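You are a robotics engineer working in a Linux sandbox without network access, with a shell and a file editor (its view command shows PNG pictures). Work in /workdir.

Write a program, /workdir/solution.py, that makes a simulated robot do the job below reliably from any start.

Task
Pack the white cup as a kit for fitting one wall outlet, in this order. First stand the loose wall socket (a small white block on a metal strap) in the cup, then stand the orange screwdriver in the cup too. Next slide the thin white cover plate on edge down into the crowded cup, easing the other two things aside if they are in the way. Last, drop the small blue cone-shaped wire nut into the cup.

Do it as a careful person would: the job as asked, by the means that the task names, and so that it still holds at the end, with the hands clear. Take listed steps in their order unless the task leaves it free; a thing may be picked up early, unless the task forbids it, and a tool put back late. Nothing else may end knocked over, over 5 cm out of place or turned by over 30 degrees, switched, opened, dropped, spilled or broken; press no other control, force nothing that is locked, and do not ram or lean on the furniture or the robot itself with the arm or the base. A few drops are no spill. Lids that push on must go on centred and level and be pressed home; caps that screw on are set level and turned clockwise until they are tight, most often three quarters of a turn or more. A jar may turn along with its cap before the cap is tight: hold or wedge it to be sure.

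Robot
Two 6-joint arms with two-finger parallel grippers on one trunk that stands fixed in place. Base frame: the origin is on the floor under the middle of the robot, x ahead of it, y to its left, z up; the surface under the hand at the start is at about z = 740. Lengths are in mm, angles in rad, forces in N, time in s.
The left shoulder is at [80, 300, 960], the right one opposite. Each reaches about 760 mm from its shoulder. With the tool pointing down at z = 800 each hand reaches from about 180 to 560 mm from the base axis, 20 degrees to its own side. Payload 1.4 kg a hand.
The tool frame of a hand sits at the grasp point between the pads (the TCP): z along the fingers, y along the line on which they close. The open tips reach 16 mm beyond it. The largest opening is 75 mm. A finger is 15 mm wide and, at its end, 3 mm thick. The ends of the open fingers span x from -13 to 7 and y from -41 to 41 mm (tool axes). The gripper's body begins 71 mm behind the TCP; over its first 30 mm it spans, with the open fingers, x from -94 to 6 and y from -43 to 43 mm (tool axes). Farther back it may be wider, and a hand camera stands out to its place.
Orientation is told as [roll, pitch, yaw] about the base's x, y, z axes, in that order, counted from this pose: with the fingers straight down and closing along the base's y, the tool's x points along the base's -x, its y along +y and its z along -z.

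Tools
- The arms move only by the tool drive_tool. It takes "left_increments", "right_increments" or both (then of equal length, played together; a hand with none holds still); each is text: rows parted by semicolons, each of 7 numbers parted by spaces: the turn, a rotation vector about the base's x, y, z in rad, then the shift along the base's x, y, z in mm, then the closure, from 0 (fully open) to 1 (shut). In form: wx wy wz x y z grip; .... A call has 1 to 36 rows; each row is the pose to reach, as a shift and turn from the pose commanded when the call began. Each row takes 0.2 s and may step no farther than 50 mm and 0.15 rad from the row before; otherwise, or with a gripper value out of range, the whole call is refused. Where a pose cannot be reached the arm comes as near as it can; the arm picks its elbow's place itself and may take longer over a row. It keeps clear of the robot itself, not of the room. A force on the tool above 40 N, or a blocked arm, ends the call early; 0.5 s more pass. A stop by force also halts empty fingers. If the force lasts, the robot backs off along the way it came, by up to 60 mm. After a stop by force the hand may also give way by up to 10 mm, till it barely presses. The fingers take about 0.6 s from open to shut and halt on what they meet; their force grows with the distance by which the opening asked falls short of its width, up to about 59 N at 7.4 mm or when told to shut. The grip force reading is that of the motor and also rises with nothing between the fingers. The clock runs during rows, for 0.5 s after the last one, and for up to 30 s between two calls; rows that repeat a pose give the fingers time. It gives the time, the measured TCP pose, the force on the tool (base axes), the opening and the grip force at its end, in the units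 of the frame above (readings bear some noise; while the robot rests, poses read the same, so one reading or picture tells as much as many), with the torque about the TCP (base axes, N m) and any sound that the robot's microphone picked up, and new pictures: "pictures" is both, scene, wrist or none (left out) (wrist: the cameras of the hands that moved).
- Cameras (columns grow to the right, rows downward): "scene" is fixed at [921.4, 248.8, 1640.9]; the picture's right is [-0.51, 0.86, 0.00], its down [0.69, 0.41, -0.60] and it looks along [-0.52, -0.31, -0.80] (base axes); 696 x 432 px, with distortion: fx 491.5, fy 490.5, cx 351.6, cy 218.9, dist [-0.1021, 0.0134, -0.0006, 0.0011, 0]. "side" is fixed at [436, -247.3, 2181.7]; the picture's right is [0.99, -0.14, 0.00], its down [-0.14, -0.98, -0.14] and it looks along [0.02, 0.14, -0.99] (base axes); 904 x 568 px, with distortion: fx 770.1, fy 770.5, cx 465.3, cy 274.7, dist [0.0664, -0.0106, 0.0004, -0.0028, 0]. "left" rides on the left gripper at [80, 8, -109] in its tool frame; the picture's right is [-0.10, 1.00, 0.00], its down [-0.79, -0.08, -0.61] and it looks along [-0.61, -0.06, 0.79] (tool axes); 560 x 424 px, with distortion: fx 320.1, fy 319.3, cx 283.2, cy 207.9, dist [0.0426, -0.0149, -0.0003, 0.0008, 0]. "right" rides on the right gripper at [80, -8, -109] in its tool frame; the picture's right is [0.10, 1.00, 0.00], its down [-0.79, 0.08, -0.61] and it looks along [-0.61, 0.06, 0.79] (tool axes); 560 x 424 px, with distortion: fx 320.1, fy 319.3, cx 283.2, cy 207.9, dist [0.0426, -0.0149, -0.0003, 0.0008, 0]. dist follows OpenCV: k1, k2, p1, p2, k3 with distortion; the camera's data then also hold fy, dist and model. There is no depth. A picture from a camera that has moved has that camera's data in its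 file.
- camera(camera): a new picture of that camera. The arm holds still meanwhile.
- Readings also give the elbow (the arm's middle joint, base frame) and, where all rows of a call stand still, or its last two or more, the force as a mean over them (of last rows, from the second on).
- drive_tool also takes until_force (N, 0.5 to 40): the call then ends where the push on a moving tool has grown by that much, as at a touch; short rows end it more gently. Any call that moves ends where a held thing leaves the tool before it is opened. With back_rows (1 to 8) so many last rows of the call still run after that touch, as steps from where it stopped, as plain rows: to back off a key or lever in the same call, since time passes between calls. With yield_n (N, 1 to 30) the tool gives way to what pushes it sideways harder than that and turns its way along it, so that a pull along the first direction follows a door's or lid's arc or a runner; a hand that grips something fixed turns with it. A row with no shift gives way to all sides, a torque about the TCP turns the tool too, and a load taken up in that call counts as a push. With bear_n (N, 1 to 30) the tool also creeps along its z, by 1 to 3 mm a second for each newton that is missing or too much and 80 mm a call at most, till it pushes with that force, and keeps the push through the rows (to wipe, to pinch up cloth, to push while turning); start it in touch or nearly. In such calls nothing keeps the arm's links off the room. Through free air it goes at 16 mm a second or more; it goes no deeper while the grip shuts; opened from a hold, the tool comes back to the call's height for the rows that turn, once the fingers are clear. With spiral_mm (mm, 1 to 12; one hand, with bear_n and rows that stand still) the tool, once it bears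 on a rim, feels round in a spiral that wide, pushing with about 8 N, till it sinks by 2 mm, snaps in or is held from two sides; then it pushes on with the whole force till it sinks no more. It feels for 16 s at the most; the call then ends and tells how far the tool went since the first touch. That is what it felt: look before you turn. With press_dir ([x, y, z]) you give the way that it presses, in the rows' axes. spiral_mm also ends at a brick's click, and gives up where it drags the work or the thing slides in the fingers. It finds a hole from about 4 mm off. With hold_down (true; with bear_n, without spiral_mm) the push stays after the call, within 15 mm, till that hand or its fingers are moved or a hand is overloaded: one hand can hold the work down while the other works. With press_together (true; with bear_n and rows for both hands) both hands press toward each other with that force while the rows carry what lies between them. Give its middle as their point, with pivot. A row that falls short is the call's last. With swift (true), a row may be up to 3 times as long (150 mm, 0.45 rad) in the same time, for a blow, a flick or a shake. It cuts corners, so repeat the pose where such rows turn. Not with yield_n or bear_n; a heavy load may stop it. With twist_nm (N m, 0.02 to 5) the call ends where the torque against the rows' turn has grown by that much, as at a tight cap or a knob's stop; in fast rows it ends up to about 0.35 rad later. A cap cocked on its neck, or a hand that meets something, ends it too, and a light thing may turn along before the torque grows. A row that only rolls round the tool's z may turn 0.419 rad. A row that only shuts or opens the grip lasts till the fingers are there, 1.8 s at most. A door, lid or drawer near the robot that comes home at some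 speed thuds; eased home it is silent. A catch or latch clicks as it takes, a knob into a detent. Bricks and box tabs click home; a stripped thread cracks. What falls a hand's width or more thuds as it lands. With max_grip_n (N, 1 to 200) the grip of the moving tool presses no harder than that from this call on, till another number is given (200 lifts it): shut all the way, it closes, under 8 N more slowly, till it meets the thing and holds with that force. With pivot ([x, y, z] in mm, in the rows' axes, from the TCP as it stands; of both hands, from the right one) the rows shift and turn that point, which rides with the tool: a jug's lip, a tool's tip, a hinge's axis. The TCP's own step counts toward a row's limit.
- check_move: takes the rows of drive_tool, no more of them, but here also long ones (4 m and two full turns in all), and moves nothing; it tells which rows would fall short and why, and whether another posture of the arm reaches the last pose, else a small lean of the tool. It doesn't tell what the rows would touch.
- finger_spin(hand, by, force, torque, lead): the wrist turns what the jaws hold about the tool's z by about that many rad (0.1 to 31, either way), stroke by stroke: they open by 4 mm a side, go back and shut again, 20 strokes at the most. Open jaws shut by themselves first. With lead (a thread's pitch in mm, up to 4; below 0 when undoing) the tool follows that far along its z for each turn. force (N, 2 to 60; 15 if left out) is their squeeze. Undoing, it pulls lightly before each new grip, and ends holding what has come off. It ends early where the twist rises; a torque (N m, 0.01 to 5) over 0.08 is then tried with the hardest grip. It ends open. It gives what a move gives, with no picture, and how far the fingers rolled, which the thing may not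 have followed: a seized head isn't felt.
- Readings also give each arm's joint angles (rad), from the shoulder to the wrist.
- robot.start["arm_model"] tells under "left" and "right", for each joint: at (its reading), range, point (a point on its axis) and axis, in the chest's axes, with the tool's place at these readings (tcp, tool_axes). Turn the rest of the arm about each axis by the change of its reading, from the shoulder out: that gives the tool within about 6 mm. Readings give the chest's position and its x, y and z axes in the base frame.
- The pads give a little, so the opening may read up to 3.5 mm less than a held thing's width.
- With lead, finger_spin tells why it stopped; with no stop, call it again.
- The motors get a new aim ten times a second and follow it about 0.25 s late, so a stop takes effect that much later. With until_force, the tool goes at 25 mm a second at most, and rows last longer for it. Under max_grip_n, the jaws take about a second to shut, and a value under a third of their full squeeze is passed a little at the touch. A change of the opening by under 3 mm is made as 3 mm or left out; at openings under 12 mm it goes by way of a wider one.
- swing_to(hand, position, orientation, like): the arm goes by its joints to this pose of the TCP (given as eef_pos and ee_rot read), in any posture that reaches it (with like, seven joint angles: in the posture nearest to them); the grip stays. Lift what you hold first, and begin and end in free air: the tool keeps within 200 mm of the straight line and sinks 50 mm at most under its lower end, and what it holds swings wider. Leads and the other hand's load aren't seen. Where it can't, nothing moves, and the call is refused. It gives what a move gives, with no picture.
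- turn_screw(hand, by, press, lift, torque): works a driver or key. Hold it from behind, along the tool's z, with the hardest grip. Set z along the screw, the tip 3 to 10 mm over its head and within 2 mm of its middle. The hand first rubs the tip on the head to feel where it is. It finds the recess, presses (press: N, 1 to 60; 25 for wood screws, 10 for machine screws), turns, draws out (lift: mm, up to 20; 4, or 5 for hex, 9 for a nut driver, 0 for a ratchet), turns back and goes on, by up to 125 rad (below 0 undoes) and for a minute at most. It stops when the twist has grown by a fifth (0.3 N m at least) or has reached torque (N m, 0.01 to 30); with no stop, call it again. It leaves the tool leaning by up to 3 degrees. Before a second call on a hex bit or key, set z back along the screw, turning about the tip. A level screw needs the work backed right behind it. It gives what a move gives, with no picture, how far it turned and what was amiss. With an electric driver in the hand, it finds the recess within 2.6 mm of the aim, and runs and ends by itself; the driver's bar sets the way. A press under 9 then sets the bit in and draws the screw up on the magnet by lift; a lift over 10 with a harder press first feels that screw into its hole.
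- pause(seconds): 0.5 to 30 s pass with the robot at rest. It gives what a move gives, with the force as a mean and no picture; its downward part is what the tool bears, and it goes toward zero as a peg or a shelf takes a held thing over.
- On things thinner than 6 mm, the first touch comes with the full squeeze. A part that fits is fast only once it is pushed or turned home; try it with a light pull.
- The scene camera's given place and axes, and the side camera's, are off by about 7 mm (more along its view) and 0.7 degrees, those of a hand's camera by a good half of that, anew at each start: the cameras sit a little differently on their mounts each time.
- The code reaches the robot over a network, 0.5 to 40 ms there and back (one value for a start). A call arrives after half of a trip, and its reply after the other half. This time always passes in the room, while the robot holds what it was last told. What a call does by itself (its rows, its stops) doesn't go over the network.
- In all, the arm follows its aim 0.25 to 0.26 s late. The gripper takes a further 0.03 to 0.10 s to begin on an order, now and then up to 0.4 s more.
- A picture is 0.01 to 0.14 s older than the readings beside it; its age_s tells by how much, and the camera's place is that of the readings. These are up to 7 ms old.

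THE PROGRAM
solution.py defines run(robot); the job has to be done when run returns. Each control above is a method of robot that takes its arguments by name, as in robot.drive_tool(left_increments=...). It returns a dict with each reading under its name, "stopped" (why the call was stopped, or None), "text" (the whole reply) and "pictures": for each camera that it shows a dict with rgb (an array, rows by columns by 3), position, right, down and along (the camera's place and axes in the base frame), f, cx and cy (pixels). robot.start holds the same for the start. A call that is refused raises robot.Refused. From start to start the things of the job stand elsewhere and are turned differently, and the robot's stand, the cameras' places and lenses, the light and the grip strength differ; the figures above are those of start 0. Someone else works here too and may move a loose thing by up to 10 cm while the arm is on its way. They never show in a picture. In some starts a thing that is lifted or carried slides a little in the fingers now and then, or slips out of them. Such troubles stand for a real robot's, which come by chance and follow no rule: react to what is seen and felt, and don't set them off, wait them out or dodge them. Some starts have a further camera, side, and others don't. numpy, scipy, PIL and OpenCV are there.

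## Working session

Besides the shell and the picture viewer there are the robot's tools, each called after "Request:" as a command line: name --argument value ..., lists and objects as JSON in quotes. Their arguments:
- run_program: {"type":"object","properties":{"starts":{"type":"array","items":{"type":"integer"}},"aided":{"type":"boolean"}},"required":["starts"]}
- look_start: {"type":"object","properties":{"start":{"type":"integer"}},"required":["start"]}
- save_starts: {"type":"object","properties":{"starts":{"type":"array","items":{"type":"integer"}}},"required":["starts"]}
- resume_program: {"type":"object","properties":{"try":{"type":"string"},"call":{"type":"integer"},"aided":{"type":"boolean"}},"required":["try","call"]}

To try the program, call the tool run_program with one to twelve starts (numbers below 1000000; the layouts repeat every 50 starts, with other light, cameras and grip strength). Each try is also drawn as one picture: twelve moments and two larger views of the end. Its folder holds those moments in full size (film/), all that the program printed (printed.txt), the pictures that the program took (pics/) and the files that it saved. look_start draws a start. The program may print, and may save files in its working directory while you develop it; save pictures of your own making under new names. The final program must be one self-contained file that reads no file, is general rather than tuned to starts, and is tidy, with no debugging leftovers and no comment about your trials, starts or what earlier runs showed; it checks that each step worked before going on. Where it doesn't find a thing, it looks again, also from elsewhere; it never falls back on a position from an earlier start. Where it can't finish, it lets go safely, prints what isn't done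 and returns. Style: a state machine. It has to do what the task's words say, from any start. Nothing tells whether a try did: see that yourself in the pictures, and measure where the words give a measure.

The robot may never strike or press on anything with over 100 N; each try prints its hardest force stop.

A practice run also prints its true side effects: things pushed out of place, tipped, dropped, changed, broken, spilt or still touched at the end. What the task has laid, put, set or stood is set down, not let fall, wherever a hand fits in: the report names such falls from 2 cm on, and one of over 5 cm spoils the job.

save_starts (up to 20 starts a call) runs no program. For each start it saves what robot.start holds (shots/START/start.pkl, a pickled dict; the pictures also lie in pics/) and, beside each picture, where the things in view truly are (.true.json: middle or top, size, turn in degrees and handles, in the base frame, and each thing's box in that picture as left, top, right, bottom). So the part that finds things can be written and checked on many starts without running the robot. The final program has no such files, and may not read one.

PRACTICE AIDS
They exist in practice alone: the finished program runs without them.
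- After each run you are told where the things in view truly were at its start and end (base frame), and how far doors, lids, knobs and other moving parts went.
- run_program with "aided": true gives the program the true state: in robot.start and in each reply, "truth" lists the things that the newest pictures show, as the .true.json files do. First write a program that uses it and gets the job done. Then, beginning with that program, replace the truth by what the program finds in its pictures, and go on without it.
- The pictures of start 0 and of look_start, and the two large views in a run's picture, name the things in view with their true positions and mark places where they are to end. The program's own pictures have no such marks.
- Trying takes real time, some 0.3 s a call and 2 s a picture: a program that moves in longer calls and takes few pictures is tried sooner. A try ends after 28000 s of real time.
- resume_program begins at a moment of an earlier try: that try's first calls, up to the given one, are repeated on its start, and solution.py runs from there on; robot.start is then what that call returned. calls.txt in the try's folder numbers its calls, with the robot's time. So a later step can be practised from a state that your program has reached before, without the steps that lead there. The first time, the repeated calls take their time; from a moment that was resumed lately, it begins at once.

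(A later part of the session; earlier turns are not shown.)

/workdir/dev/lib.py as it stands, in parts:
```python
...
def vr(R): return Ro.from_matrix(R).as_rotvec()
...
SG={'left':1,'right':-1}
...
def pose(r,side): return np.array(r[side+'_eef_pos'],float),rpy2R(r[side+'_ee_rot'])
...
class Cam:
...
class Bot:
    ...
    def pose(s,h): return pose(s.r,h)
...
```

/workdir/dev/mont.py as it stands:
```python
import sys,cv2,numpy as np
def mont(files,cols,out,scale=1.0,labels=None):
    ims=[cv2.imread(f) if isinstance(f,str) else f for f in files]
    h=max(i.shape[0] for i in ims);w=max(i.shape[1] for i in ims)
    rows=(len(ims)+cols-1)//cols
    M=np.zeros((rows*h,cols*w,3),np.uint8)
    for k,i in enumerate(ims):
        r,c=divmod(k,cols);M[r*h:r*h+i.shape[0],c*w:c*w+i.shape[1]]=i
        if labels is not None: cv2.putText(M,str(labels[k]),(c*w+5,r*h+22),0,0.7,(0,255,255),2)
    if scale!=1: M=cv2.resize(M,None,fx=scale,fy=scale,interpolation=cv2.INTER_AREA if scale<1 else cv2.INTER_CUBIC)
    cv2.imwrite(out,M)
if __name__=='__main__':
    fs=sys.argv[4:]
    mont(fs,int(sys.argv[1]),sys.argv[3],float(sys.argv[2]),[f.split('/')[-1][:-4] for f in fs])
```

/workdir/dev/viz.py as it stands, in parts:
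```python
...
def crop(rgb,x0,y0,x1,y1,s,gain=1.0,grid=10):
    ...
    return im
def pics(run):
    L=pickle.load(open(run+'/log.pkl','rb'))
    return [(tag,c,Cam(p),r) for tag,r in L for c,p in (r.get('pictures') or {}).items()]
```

Request:
run_program --starts '[2,4,7,13,17,25]' --aided true

```text
start 2: the program ran to its end; ended at 108 s after 65 calls; force stops 0; side effects: none; picture: runs/004_start2/film.png
truly, at the start (base frame, mm): unfitted wall receptacle middle [488.0, 303.0, 752.0], turned -125.0 degrees; wash cup top [612.0, 130.0, 744.0], turned 167.0 degrees; cross screwdriver middle [392.0, -214.0, 755.0], turned 161.0 degrees; outlet cover plate middle [397.0, 82.0, 743.0], turned -108.0 degrees; wire nut middle [469.0, 193.0, 752.0], turned 18.0 degrees; pendulum lock middle [539.0, -340.0, 787.0], turned to -0.0 degrees (shut 0.0, open 44.0); laser level switch middle [574.0, -339.0, 841.0], turned to -0.0 degrees (shut 0.0, open 44.0); laser level middle [580.0, -350.0, 787.0], turned -75.0 degrees; stud finder middle [420.0, -530.0, 756.0], turned 70.0 degrees; stud finder switch middle [405.0, -570.0, 778.0], turned to -0.0 degrees (shut 0.0, open 44.0); brush cup middle [612.0, 130.0, 795.0], turned 167.0 degrees; flagging tape middle [460.0, -45.0, 755.0], turned -90.0 degrees; wire nut middle [654.0, 424.0, 755.0], turned -97.0 degrees; electrical box middle [580.0, -530.0, 775.0], turned -40.0 degrees; wire nut middle [682.0, 392.0, 755.0], turned -87.0 degrees; wire nut middle [710.0, 361.0, 755.0], turned -171.0 degrees
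truly, at the end (base frame, mm): unfitted wall receptacle middle [488.0, 303.0, 752.0], turned -125.0 degrees; wash cup top [612.0, 130.0, 744.0], turned 167.0 degrees; cross screwdriver middle [394.0, -295.0, 755.0], turned 160.0 degrees; outlet cover plate middle [397.0, 82.0, 743.0], turned -108.0 degrees; wire nut middle [469.0, 193.0, 752.0], turned 18.0 degrees; stud finder switch middle [405.0, -570.0, 778.0], turned to -0.0 degrees (shut 0.0, open 44.0); stud finder middle [420.0, -530.0, 756.0], turned 70.0 degrees; pendulum lock middle [539.0, -340.0, 787.0], turned to -0.0 degrees (shut 0.0, open 44.0); laser level switch middle [574.0, -339.0, 841.0], turned to -0.0 degrees (shut 0.0, open 44.0); laser level middle [580.0, -350.0, 787.0], turned -75.0 degrees; electrical box middle [580.0, -530.0, 775.0], turned -40.0 degrees
truly, parts that move: pendulum lock turns from 0 (shut) to 44 (open) degrees: -0 at the start, -0 to -0 on the way, -0 at the end; laser level switch turns from 0 (shut) to 44 (open) degrees: -0 at the start, -0 to -0 on the way, -0 at the end; stud finder switch turns from 0 (shut) to 44 (open) degrees: -0 at the start, -0 to -0 on the way, -0 at the end; voltage pen switch turns from 0 (shut) to 44 (open) degrees: -0 at the start, -0 to -0 on the way, -0 at the end; print button slides from 0 (shut) to 3 (open) mm: -0 at the start, -0 to -0 on the way, -0 at the end; label dial turns from 0 (shut) to 120 (open) degrees: 0 at the start, 0 to 0 on the way, 0 at the end

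start 4: the program ran to its end; ended at 94 s after 65 calls; force stops 0; side effects: none; picture: runs/004_start4/film.png
truly, at the start (base frame, mm): unfitted wall receptacle middle [424.0, 350.0, 752.0], turned -94.0 degrees; wash cup top [448.0, 171.0, 744.0], turned -66.0 degrees; cross screwdriver middle [348.0, -294.0, 755.0], turned 24.0 degrees; outlet cover plate middle [289.0, 11.0, 743.0], turned 172.0 degrees; wire nut middle [398.0, 301.0, 752.0], turned 50.0 degrees; brush cup middle [448.0, 171.0, 795.0], turned -66.0 degrees; laser level switch middle [524.0, -439.0, 841.0], turned to -0.0 degrees (shut 0.0, open 44.0); pendulum lock middle [489.0, -440.0, 787.0], turned to -0.0 degrees (shut 0.0, open 44.0); laser level middle [530.0, -450.0, 787.0], turned -75.0 degrees; wire nut middle [604.0, 324.0, 755.0], turned -97.0 degrees; wire nut middle [632.0, 292.0, 755.0], turned -87.0 degrees; wire nut middle [604.0, 419.0, 755.0], turned -180.0 degrees; flagging tape middle [410.0, -58.0, 755.0], turned -90.0 degrees; wire nut middle [632.0, 388.0, 755.0], turned -175.0 degrees; wire nut middle [632.0, 419.0, 755.0], turned -88.0 degrees; wire nut middle [660.0, 261.0, 755.0], turned -171.0 degrees
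truly, at the end (base frame, mm): unfitted wall receptacle middle [424.0, 350.0, 752.0], turned -94.0 degrees; wash cup top [448.0, 171.0, 744.0], turned -66.0 degrees; cross screwdriver middle [348.0, -294.0, 755.0], turned 24.0 degrees; outlet cover plate middle [289.0, 11.0, 743.0], turned 172.0 degrees; wire nut middle [398.0, 301.0, 752.0], turned 50.0 degrees; laser level switch middle [524.0, -439.0, 841.0], turned to -0.0 degrees (shut 0.0, open 44.0); pendulum lock middle [489.0, -440.0, 787.0], turned to -0.0 degrees (shut 0.0, open 44.0); laser level middle [530.0, -450.0, 787.0], turned -75.0 degrees; brush cup middle [448.0, 171.0, 795.0], turned -66.0 degrees; stud finder middle [370.0, -630.0, 756.0], turned 70.0 degrees; stud finder switch middle [355.0, -670.0, 778.0], turned to -0.0 degrees (shut 0.0, open 44.0); wire nut middle [604.0, 419.0, 755.0], turned -180.0 degrees; wire nut middle [604.0, 324.0, 755.0], turned -97.0 degrees; flagging tape middle [410.0, -58.0, 755.0], turned -90.0 degrees; electrical box middle [530.0, -630.0, 775.0], turned -40.0 degrees; nine-volt battery middle [600.0, 500.0, 748.0], turned -77.0 degrees
truly, parts that move: laser level switch turns from 0 (shut) to 44 (open) degrees: -0 at the start, -0 to -0 on the way, -0 at the end; pendulum lock turns from 0 (shut) to 44 (open) degrees: -0 at the start, -0 to -0 on the way, -0 at the end; stud finder switch turns from 0 (shut) to 44 (open) degrees: -0 at the start, -0 to -0 on the way, -0 at the end; voltage pen switch turns from 0 (shut) to 44 (open) degrees: -0 at the start, -0 to -0 on the way, -0 at the end; battery cover turns from 0 (shut) to 110 (open) degrees: -0 at the start, -0 to -0 on the way, -0 at the end

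start 7: the program ran to its end; ended at 94 s after 65 calls; force stops 0; side effects: none; picture: runs/004_start7/film.png
truly, at the start (base frame, mm): unfitted wall receptacle middle [435.0, 319.0, 752.0], turned 30.0 degrees; wash cup top [645.0, 90.0, 744.0], turned -157.0 degrees; cross screwdriver middle [481.0, -330.0, 755.0], turned 91.0 degrees; outlet cover plate middle [482.0, 47.0, 743.0], turned -14.0 degrees; wire nut middle [322.0, 178.0, 752.0], turned -52.0 degrees; pendulum lock middle [539.0, -390.0, 787.0], turned to -0.0 degrees (shut 0.0, open 44.0); laser level switch middle [574.0, -389.0, 841.0], turned to -0.0 degrees (shut 0.0, open 44.0); flagging tape middle [490.0, -140.0, 755.0], turned -90.0 degrees; laser level middle [580.0, -400.0, 787.0], turned -75.0 degrees; wire nut middle [654.0, 374.0, 755.0], turned -97.0 degrees; stud finder middle [420.0, -580.0, 756.0], turned 70.0 degrees; wire nut middle [682.0, 342.0, 755.0], turned -87.0 degrees; stud finder switch middle [405.0, -620.0, 778.0], turned to -0.0 degrees (shut 0.0, open 44.0); wire nut middle [654.0, 469.0, 755.0], turned -180.0 degrees; brush cup middle [645.0, 90.0, 795.0], turned -157.0 degrees; wire nut middle [710.0, 311.0, 755.0], turned -171.0 degrees
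truly, at the end (base frame, mm): unfitted wall receptacle middle [435.0, 319.0, 752.0], turned 30.0 degrees; wash cup top [645.0, 90.0, 744.0], turned -157.0 degrees; cross screwdriver middle [481.0, -330.0, 755.0], turned 91.0 degrees; outlet cover plate middle [482.0, 47.0, 743.0], turned -14.0 degrees; wire nut middle [322.0, 178.0, 752.0], turned -52.0 degrees; pendulum lock middle [539.0, -390.0, 787.0], turned to -0.0 degrees (shut 0.0, open 44.0); stud finder middle [420.0, -580.0, 756.0], turned 70.0 degrees; laser level switch middle [574.0, -389.0, 841.0], turned to -0.0 degrees (shut 0.0, open 44.0); stud finder switch middle [405.0, -620.0, 778.0], turned to -0.0 degrees (shut 0.0, open 44.0); laser level middle [580.0, -400.0, 787.0], turned -75.0 degrees; flagging tape middle [490.0, -140.0, 755.0], turned -90.0 degrees; electrical box middle [580.0, -580.0, 775.0], turned -40.0 degrees
truly, parts that move: pendulum lock turns from 0 (shut) to 44 (open) degrees: -0 at the start, -0 to -0 on the way, -0 at the end; laser level switch turns from 0 (shut) to 44 (open) degrees: -0 at the start, -0 to -0 on the way, -0 at the end; stud finder switch turns from 0 (shut) to 44 (open) degrees: -0 at the start, -0 to -0 on the way, -0 at the end; voltage pen switch turns from 0 (shut) to 44 (open) degrees: -0 at the start, -0 to -0 on the way, -0 at the end; print button slides from 0 (shut) to 3 (open) mm: -0 at the start, -0 to -0 on the way, -0 at the end; label dial turns from 0 (shut) to 120 (open) degrees: 0 at the start, 0 to 0 on the way, 0 at the end

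start 13: the program ran to its end; ended at 100 s after 66 calls; force stops 0; side effects: none; picture: runs/004_start13/film.png
truly, at the start (base frame, mm): unfitted wall receptacle middle [391.0, 567.0, 752.0], turned 35.0 degrees; wash cup top [476.0, 349.0, 744.0], turned 10.0 degrees; cross screwdriver middle [321.0, -116.0, 755.0], turned 82.0 degrees; outlet cover plate middle [331.0, 221.0, 743.0], turned -38.0 degrees; wire nut middle [441.0, 256.0, 752.0], turned -122.0 degrees; pendulum lock middle [489.0, -340.0, 787.0], turned to -0.0 degrees (shut 0.0, open 44.0); laser level switch middle [524.0, -339.0, 841.0], turned to -0.0 degrees (shut 0.0, open 44.0); laser level middle [530.0, -350.0, 787.0], turned -75.0 degrees; stud finder middle [370.0, -530.0, 756.0], turned 70.0 degrees; electrical box middle [530.0, -530.0, 775.0], turned -40.0 degrees; flagging tape middle [410.0, 67.0, 755.0], turned -90.0 degrees; brush cup middle [476.0, 349.0, 795.0], turned 10.0 degrees; nine-volt battery middle [600.0, 600.0, 748.0], turned -77.0 degrees; water jug middle [805.0, -159.0, 869.0], turned -60.0 degrees; battery cover middle [616.0, 710.0, 778.0], turned to -0.0 degrees (shut 0.0, open 110.0); wire nut middle [604.0, 519.0, 755.0], turned -180.0 degrees
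truly, at the end (base frame, mm): unfitted wall receptacle middle [391.0, 567.0, 752.0], turned 35.0 degrees; wash cup top [476.0, 349.0, 744.0], turned 10.0 degrees; cross screwdriver middle [321.0, -116.0, 755.0], turned 82.0 degrees; outlet cover plate middle [331.0, 221.0, 743.0], turned -38.0 degrees; wire nut middle [441.0, 256.0, 752.0], turned -122.0 degrees; brush cup middle [476.0, 349.0, 795.0], turned 10.0 degrees; stud finder middle [370.0, -530.0, 756.0], turned 70.0 degrees; stud finder switch middle [355.0, -570.0, 778.0], turned to -0.0 degrees (shut 0.0, open 44.0); laser level switch middle [524.0, -339.0, 841.0], turned to -0.0 degrees (shut 0.0, open 44.0); pendulum lock middle [489.0, -340.0, 787.0], turned to -0.0 degrees (shut 0.0, open 44.0); laser level middle [530.0, -350.0, 787.0], turned -75.0 degrees; electrical box middle [530.0, -530.0, 775.0], turned -40.0 degrees; flagging tape middle [410.0, 67.0, 755.0], turned -90.0 degrees; wire nut middle [604.0, 424.0, 755.0], turned -97.0 degrees; wire nut middle [604.0, 519.0, 755.0], turned -180.0 degrees; wire nut middle [632.0, 392.0, 755.0], turned -87.0 degrees
truly, parts that move: pendulum lock turns from 0 (shut) to 44 (open) degrees: -0 at the start, -0 to -0 on the way, -0 at the end; laser level switch turns from 0 (shut) to 44 (open) degrees: -0 at the start, -0 to -0 on the way, -0 at the end; battery cover turns from 0 (shut) to 110 (open) degrees: -0 at the start, -0 to -0 on the way, -0 at the end; stud finder switch turns from 0 (shut) to 44 (open) degrees: -0 at the start, -0 to -0 on the way, -0 at the end; voltage pen switch turns from 0 (shut) to 44 (open) degrees: -0 at the start, -0 to -0 on the way, -0 at the end

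start 17: the program ran to its end; ended at 87 s after 65 calls; force stops 0; side effects: none; picture: runs/004_start17/film.png
truly, at the start (base frame, mm): unfitted wall receptacle middle [450.0, 227.0, 752.0], turned 65.0 degrees; wash cup top [485.0, -8.0, 744.0], turned 118.0 degrees; cross screwdriver middle [345.0, -298.0, 755.0], turned 97.0 degrees; outlet cover plate middle [315.0, 95.0, 743.0], turned 76.0 degrees; wire nut middle [466.0, 106.0, 752.0], turned 54.0 degrees; laser level switch middle [524.0, -389.0, 841.0], turned to -0.0 degrees (shut 0.0, open 44.0); laser level middle [530.0, -400.0, 787.0], turned -75.0 degrees; flagging tape middle [475.0, -140.0, 755.0], turned -90.0 degrees; wire nut middle [604.0, 374.0, 755.0], turned -97.0 degrees; wire nut middle [632.0, 342.0, 755.0], turned -87.0 degrees; wire nut middle [660.0, 311.0, 755.0], turned -171.0 degrees; parts tray middle [660.0, 390.0, 754.0], turned -90.0 degrees; stud finder middle [370.0, -580.0, 756.0], turned 70.0 degrees; brush cup middle [485.0, -8.0, 795.0], turned 118.0 degrees; wire nut middle [688.0, 342.0, 755.0], turned 7.0 degrees; electrical box middle [530.0, -580.0, 775.0], turned -40.0 degrees
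truly, at the end (base frame, mm): unfitted wall receptacle middle [450.0, 227.0, 752.0], turned 65.0 degrees; wash cup top [485.0, -8.0, 744.0], turned 118.0 degrees; cross screwdriver middle [345.0, -298.0, 755.0], turned 97.0 degrees; outlet cover plate middle [315.0, 95.0, 743.0], turned 76.0 degrees; wire nut middle [466.0, 106.0, 752.0], turned 54.0 degrees; laser level switch middle [524.0, -389.0, 841.0], turned to -0.0 degrees (shut 0.0, open 44.0); pendulum lock middle [489.0, -390.0, 787.0], turned to -0.0 degrees (shut 0.0, open 44.0); stud finder middle [370.0, -580.0, 756.0], turned 70.0 degrees; stud finder switch middle [355.0, -620.0, 778.0], turned to -0.0 degrees (shut 0.0, open 44.0); laser level middle [530.0, -400.0, 787.0], turned -75.0 degrees; flagging tape middle [475.0, -140.0, 755.0], turned -90.0 degrees; electrical box middle [530.0, -580.0, 775.0], turned -40.0 degrees; wire nut middle [604.0, 374.0, 755.0], turned -97.0 degrees; wire nut middle [632.0, 342.0, 755.0], turned -87.0 degrees
truly, parts that move: laser level switch turns from 0 (shut) to 44 (open) degrees: -0 at the start, -0 to -0 on the way, -0 at the end; stud finder switch turns from 0 (shut) to 44 (open) degrees: -0 at the start, -0 to -0 on the way, -0 at the end; voltage pen switch turns from 0 (shut) to 44 (open) degrees: -0 at the start, -0 to -0 on the way, -0 at the end; pendulum lock turns from 0 (shut) to 44 (open) degrees: -0 at the start, -0 to -0 on the way, -0 at the end

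start 25: the program ran to its end; ended at 96 s after 65 calls; force stops 0; side effects: none; picture: runs/004_start25/film.png
truly, at the start (base frame, mm): unfitted wall receptacle middle [377.0, 227.0, 752.0], turned -40.0 degrees; wash cup top [528.0, 103.0, 744.0], turned 119.0 degrees; cross screwdriver middle [372.0, -338.0, 755.0], turned -136.0 degrees; outlet cover plate middle [344.0, -67.0, 743.0], turned -11.0 degrees; wire nut middle [435.0, 47.0, 752.0], turned 87.0 degrees; pendulum lock middle [539.0, -390.0, 787.0], turned to -0.0 degrees (shut 0.0, open 44.0); laser level switch middle [574.0, -389.0, 841.0], turned to -0.0 degrees (shut 0.0, open 44.0); laser level middle [580.0, -400.0, 787.0], turned -75.0 degrees; flagging tape middle [460.0, -90.0, 755.0], turned -90.0 degrees; brush cup middle [528.0, 103.0, 795.0], turned 119.0 degrees; wire nut middle [654.0, 374.0, 755.0], turned -97.0 degrees; stud finder middle [420.0, -580.0, 756.0], turned 70.0 degrees; wire nut middle [682.0, 342.0, 755.0], turned -87.0 degrees; wire nut middle [654.0, 469.0, 755.0], turned -180.0 degrees; stud finder switch middle [405.0, -620.0, 778.0], turned to -0.0 degrees (shut 0.0, open 44.0); wire nut middle [710.0, 311.0, 755.0], turned -171.0 degrees
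truly, at the end (base frame, mm): unfitted wall receptacle middle [377.0, 227.0, 752.0], turned -40.0 degrees; wash cup top [528.0, 103.0, 744.0], turned 119.0 degrees; cross screwdriver middle [372.0, -338.0, 755.0], turned -136.0 degrees; outlet cover plate middle [344.0, -67.0, 743.0], turned -11.0 degrees; wire nut middle [435.0, 47.0, 752.0], turned 87.0 degrees; pendulum lock middle [539.0, -390.0, 787.0], turned to -0.0 degrees (shut 0.0, open 44.0); stud finder middle [420.0, -580.0, 756.0], turned 70.0 degrees; laser level switch middle [574.0, -389.0, 841.0], turned to -0.0 degrees (shut 0.0, open 44.0); stud finder switch middle [405.0, -620.0, 778.0], turned to -0.0 degrees (shut 0.0, open 44.0); laser level middle [580.0, -400.0, 787.0], turned -75.0 degrees; flagging tape middle [460.0, -90.0, 755.0], turned -90.0 degrees; brush cup middle [528.0, 103.0, 795.0], turned 119.0 degrees; electrical box middle [580.0, -580.0, 775.0], turned -40.0 degrees
truly, parts that move: pendulum lock turns from 0 (shut) to 44 (open) degrees: -0 at the start, -0 to -0 on the way, -0 at the end; laser level switch turns from 0 (shut) to 44 (open) degrees: -0 at the start, -0 to -0 on the way, -0 at the end; stud finder switch turns from 0 (shut) to 44 (open) degrees: -0 at the start, -0 to -0 on the way, -0 at the end; voltage pen switch turns from 0 (shut) to 44 (open) degrees: -0 at the start, -0 to -0 on the way, -0 at the end
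```

```bash
cd /workdir; python3 - <<'E'
import sys;sys.path.insert(0,'/workdir/dev')
from viz import *
ims=[];lab=[]
for s in (4,7):
    P=pics(f'runs/004_start{s}')
    for tag,n,c,r in P:
        if tag in('survey','closed') and n in SG: ims.append(c.rgb[::-1,::-1,::-1].copy());lab.append(f'{s} {tag} {n}')
mont(ims,4,'dev/m1.png',0.8,lab)
E
```

```text
(no output)
```

View /workdir/dev/m1.png

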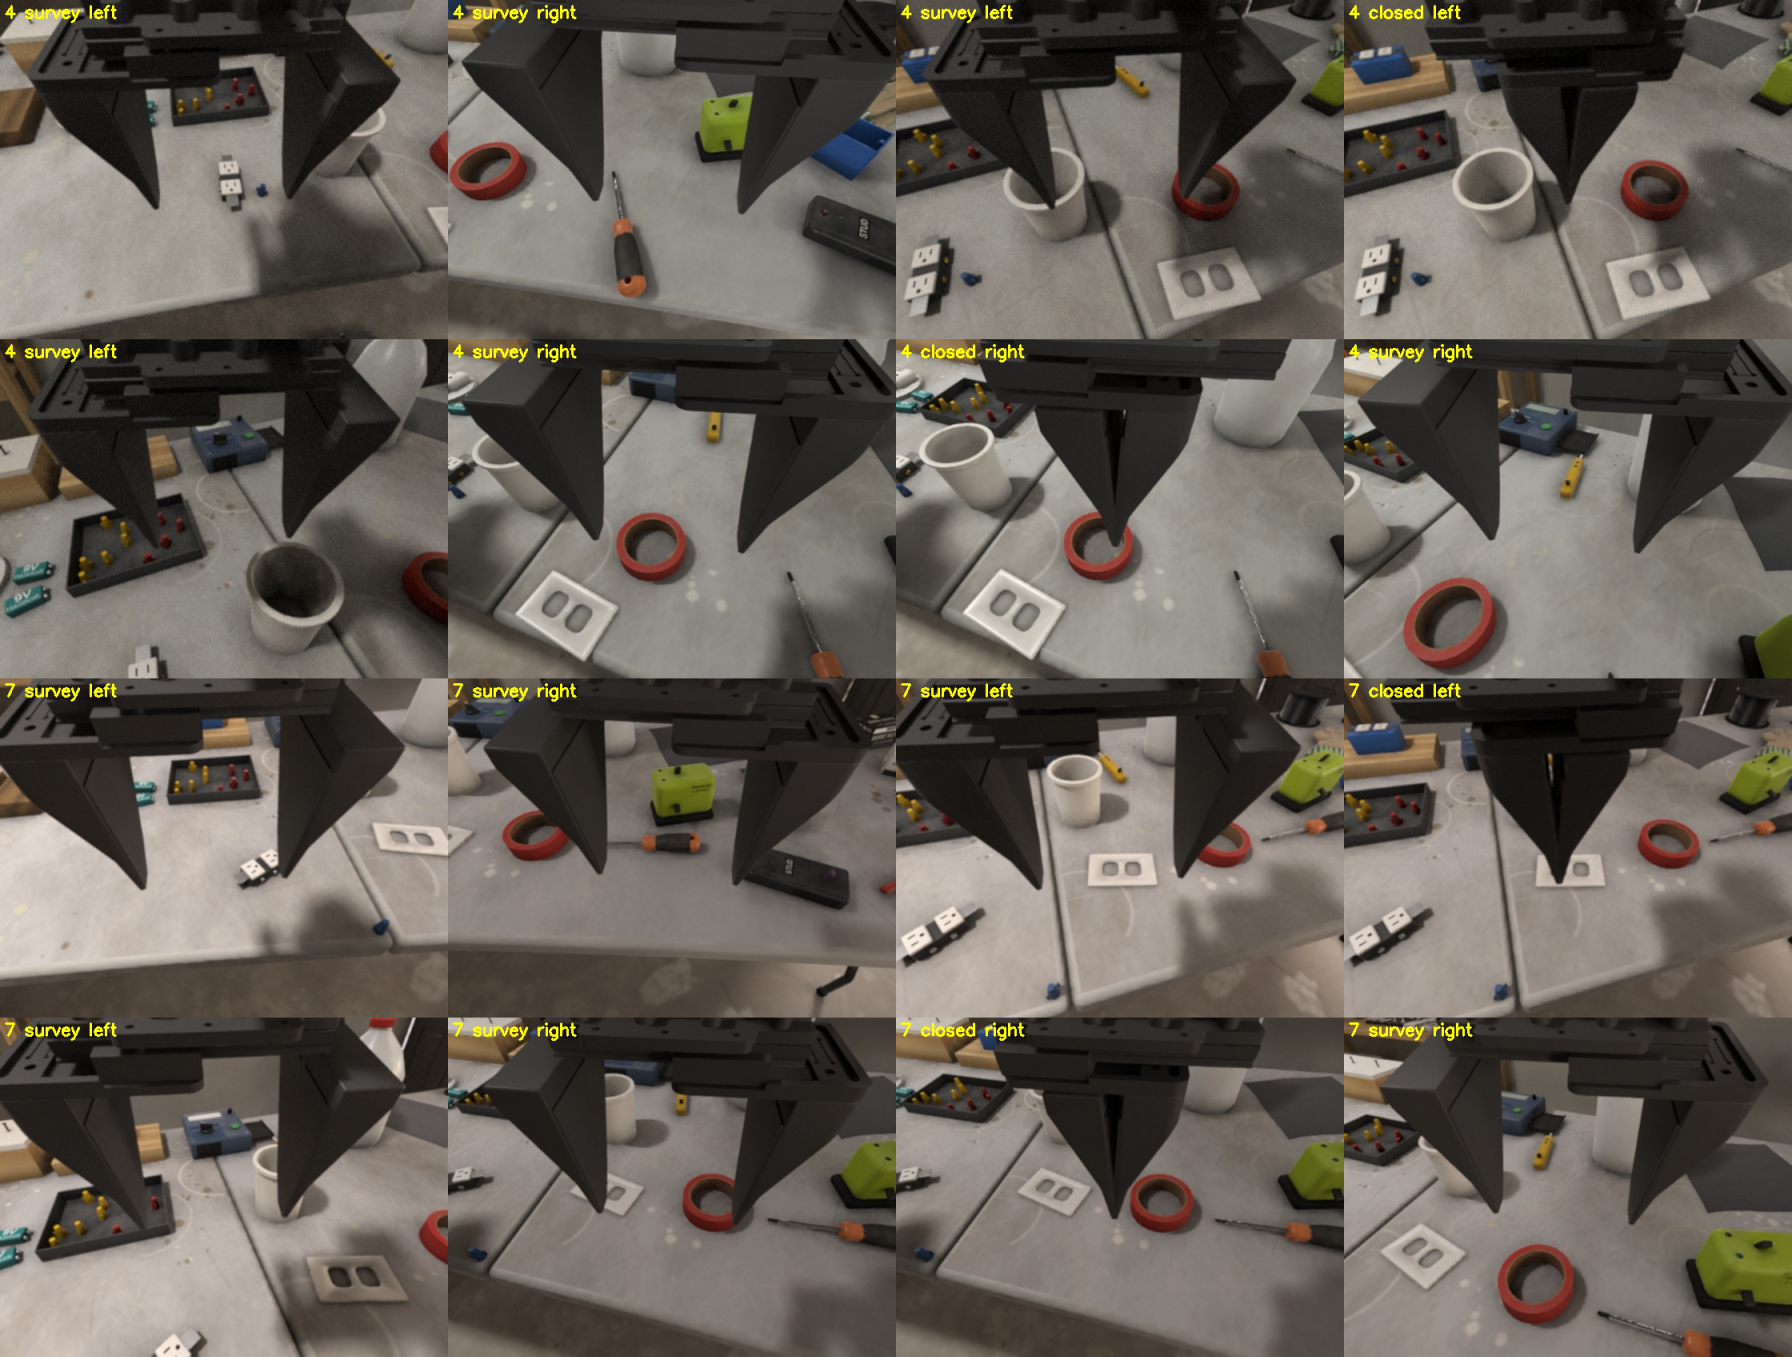

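```bash
cd /workdir; python3 - <<'E'
import sys;sys.path.insert(0,'/workdir/dev')
from viz import *
P=pics('runs/004_start7')
S=[(tag,n,c,r) for tag,n,c,r in P if tag in('survey','closed') and n in SG]
ims=[]
for k in (2,3):
    tag,n,c,r=S[k]
    p,R=pose(r,n)
    print(n,r[n+'_opening'],(c.p-p)@R,np.round(R.T@c.R,4).tolist())
    g=(255*(c.rgb/255.)**0.55).astype(np.uint8)
    ims.append(crop(g,20,150,550,424,3,grid=20))
np.set_printoptions(precision=4)
for k in (0,1):
    tag,n,c,r=S[k];p,R=pose(r,n);print(n,(c.p-p)@R,R.T@c.R)
mont(ims,1,'dev/m1.png')
E
```

```text
left 75.0 [  81.1    9.  -110. ] [[-0.0976, -0.7874, -0.6087], [0.9952, -0.0768, -0.0603], [0.0007, -0.6117, 0.7911]]
left 0.0 [  81.     9.2 -110.1] [[-0.0986, -0.7879, -0.6078], [0.9951, -0.0775, -0.0609], [0.0009, -0.6109, 0.7917]]Traceback (most recent call last):
  File "<stdin>", line 14, in <module>
  File "/workdir/dev/lib.py", line 46, in pose
    def pose(r,side): return np.array(r[side+'_eef_pos'],float),rpy2R(r[side+'_ee_rot'])
                                      ~^^^^^^^^^^^^^^^^^
KeyError: 'left_eef_pos'
```

View /workdir/dev/m1.png

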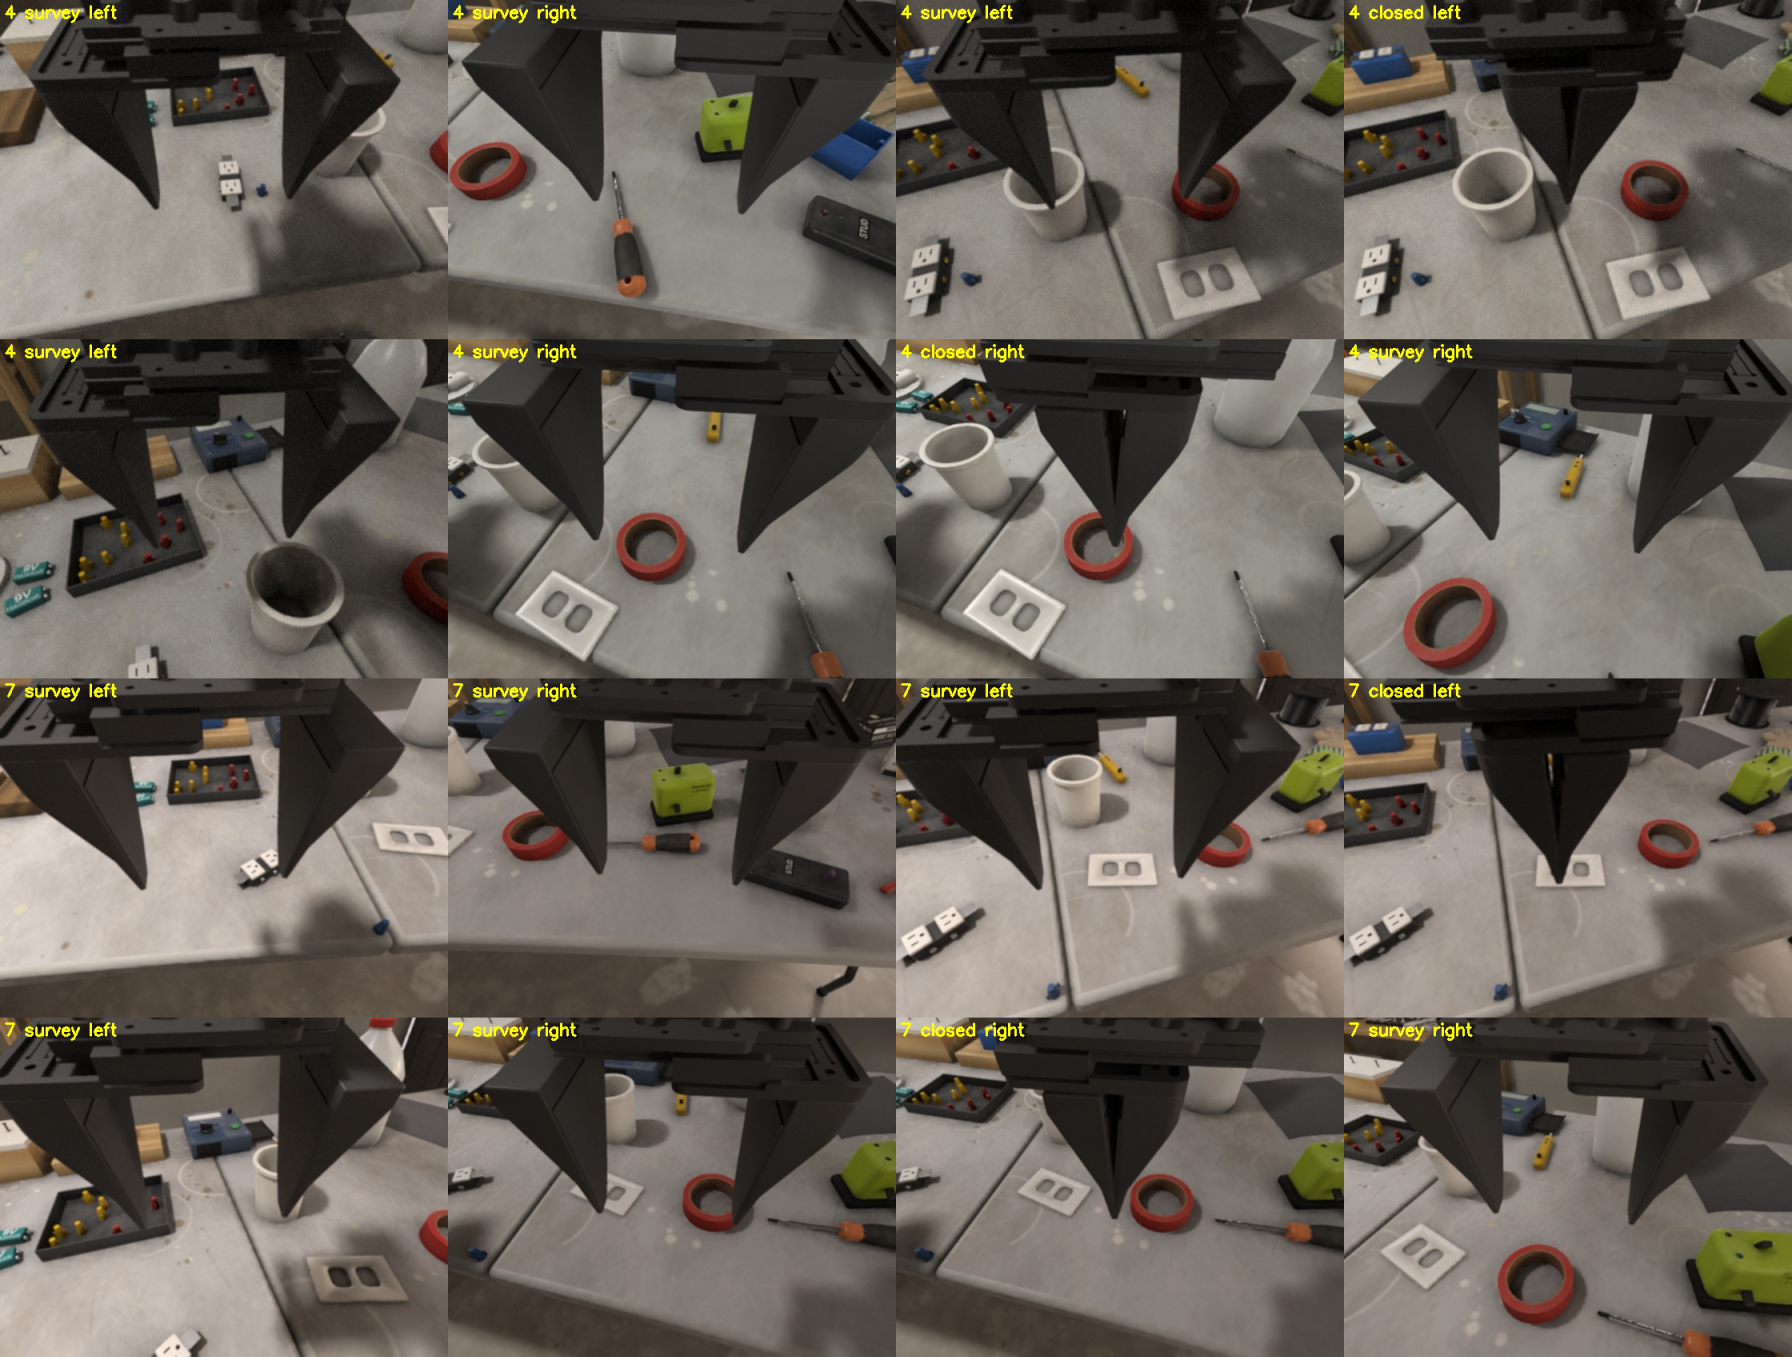

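```bash
cd /workdir; python3 - <<'E'
import re
s=open('dev/viz.py').read()
s=s[:s.index('def pics')]+'''def pics(run):
    L=pickle.load(open(run+'/log.pkl','rb'));out=[];last=None
    for tag,r in L:
        if 'left_eef_pos' in r: last=r
        else: r={**last,**r}
        out+=[(tag,c,Cam(p),r) for c,p in (r.get('pictures') or {}).items()]
    return out
'''
open('dev/viz.py','w').write(s)
E
python3 - <<'E'
import sys;sys.path.insert(0,'/workdir/dev')
from viz import *
P=pics('runs/004_start7')
S=[(tag,n,c,r) for tag,n,c,r in P if tag in('survey','closed') and n in SG]
ims=[]
for k in (2,3):
    tag,n,c,r=S[k]
    g=(255*(c.rgb/255.)**0.55).astype(np.uint8)
    ims.append(crop(g,20,150,550,424,3,grid=20))
mont(ims,1,'dev/m1.png',0.9)
for s in range(0,12):
    st=pickle.load(open(f'shots/{s}/start.pkl','rb'));o=[]
    for n in SG:
        c=Cam(st['pictures'][n]);p,R=pose(st,n);o+=[(c.p-p)@R,np.degrees(vr(R.T@c.R))]
    print(s,*o)
E
```

```text
0 [  80.2    6.8 -110.2] [-28.4 -31.3  91.8] [  79.3   -7.2 -109.5] [-30.6 -27.6  81.1]
1 [  79.4    8.8 -110.1] [-28.4 -31.4  91.8] [  82.2   -8.9 -108.8] [-30.6 -27.8  81.2]
2 [  81.7    8.3 -110.1] [-28.4 -31.3  91.8] [  78.5   -8.3 -109.5] [-30.5 -27.7  81.2]
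3 [  81.5    7.5 -110.1] [-28.5 -31.4  91.8] [  78.5   -8.1 -109.5] [-30.6 -27.7  81.1]
4 [  79.8    8.8 -109.9] [-28.3 -31.4  91.8] [  81.1   -8.7 -109.4] [-30.5 -27.7  81.2]
5 [  79.3    6.8 -109.9] [-28.5 -31.4  91.8] [  80.5   -6.9 -109.4] [-30.6 -27.8  81.1]
6 [  79.8    9.2 -110.2] [-28.6 -31.4  91.7] [  80.9   -9.3 -109.3] [-30.7 -27.7  81. ]
7 [  80.7    9.1 -110.3] [-28.3 -31.4  91.8] [  80.3   -9.7 -109.1] [-30.5 -27.6  81.2]
8 [  81.5    7.8 -109.9] [-28.5 -31.4  91.8] [  78.6   -8.2 -109.1] [-30.6 -27.7  81.2]
9 [  80.4    9.1 -109.7] [-28.4 -31.4  91.6] [  80.4   -8.8 -109.5] [-30.5 -27.7  81.1]
10 [  79.3    8.6 -110. ] [-28.5 -31.4  91.7] [  81.5   -7.9 -109.2] [-30.6 -27.7  81.1]
11 [  80.2    7.2 -109.8] [-28.5 -31.4  91.8] [  79.6   -7.  -109.7] [-30.6 -27.8  81.1]
```

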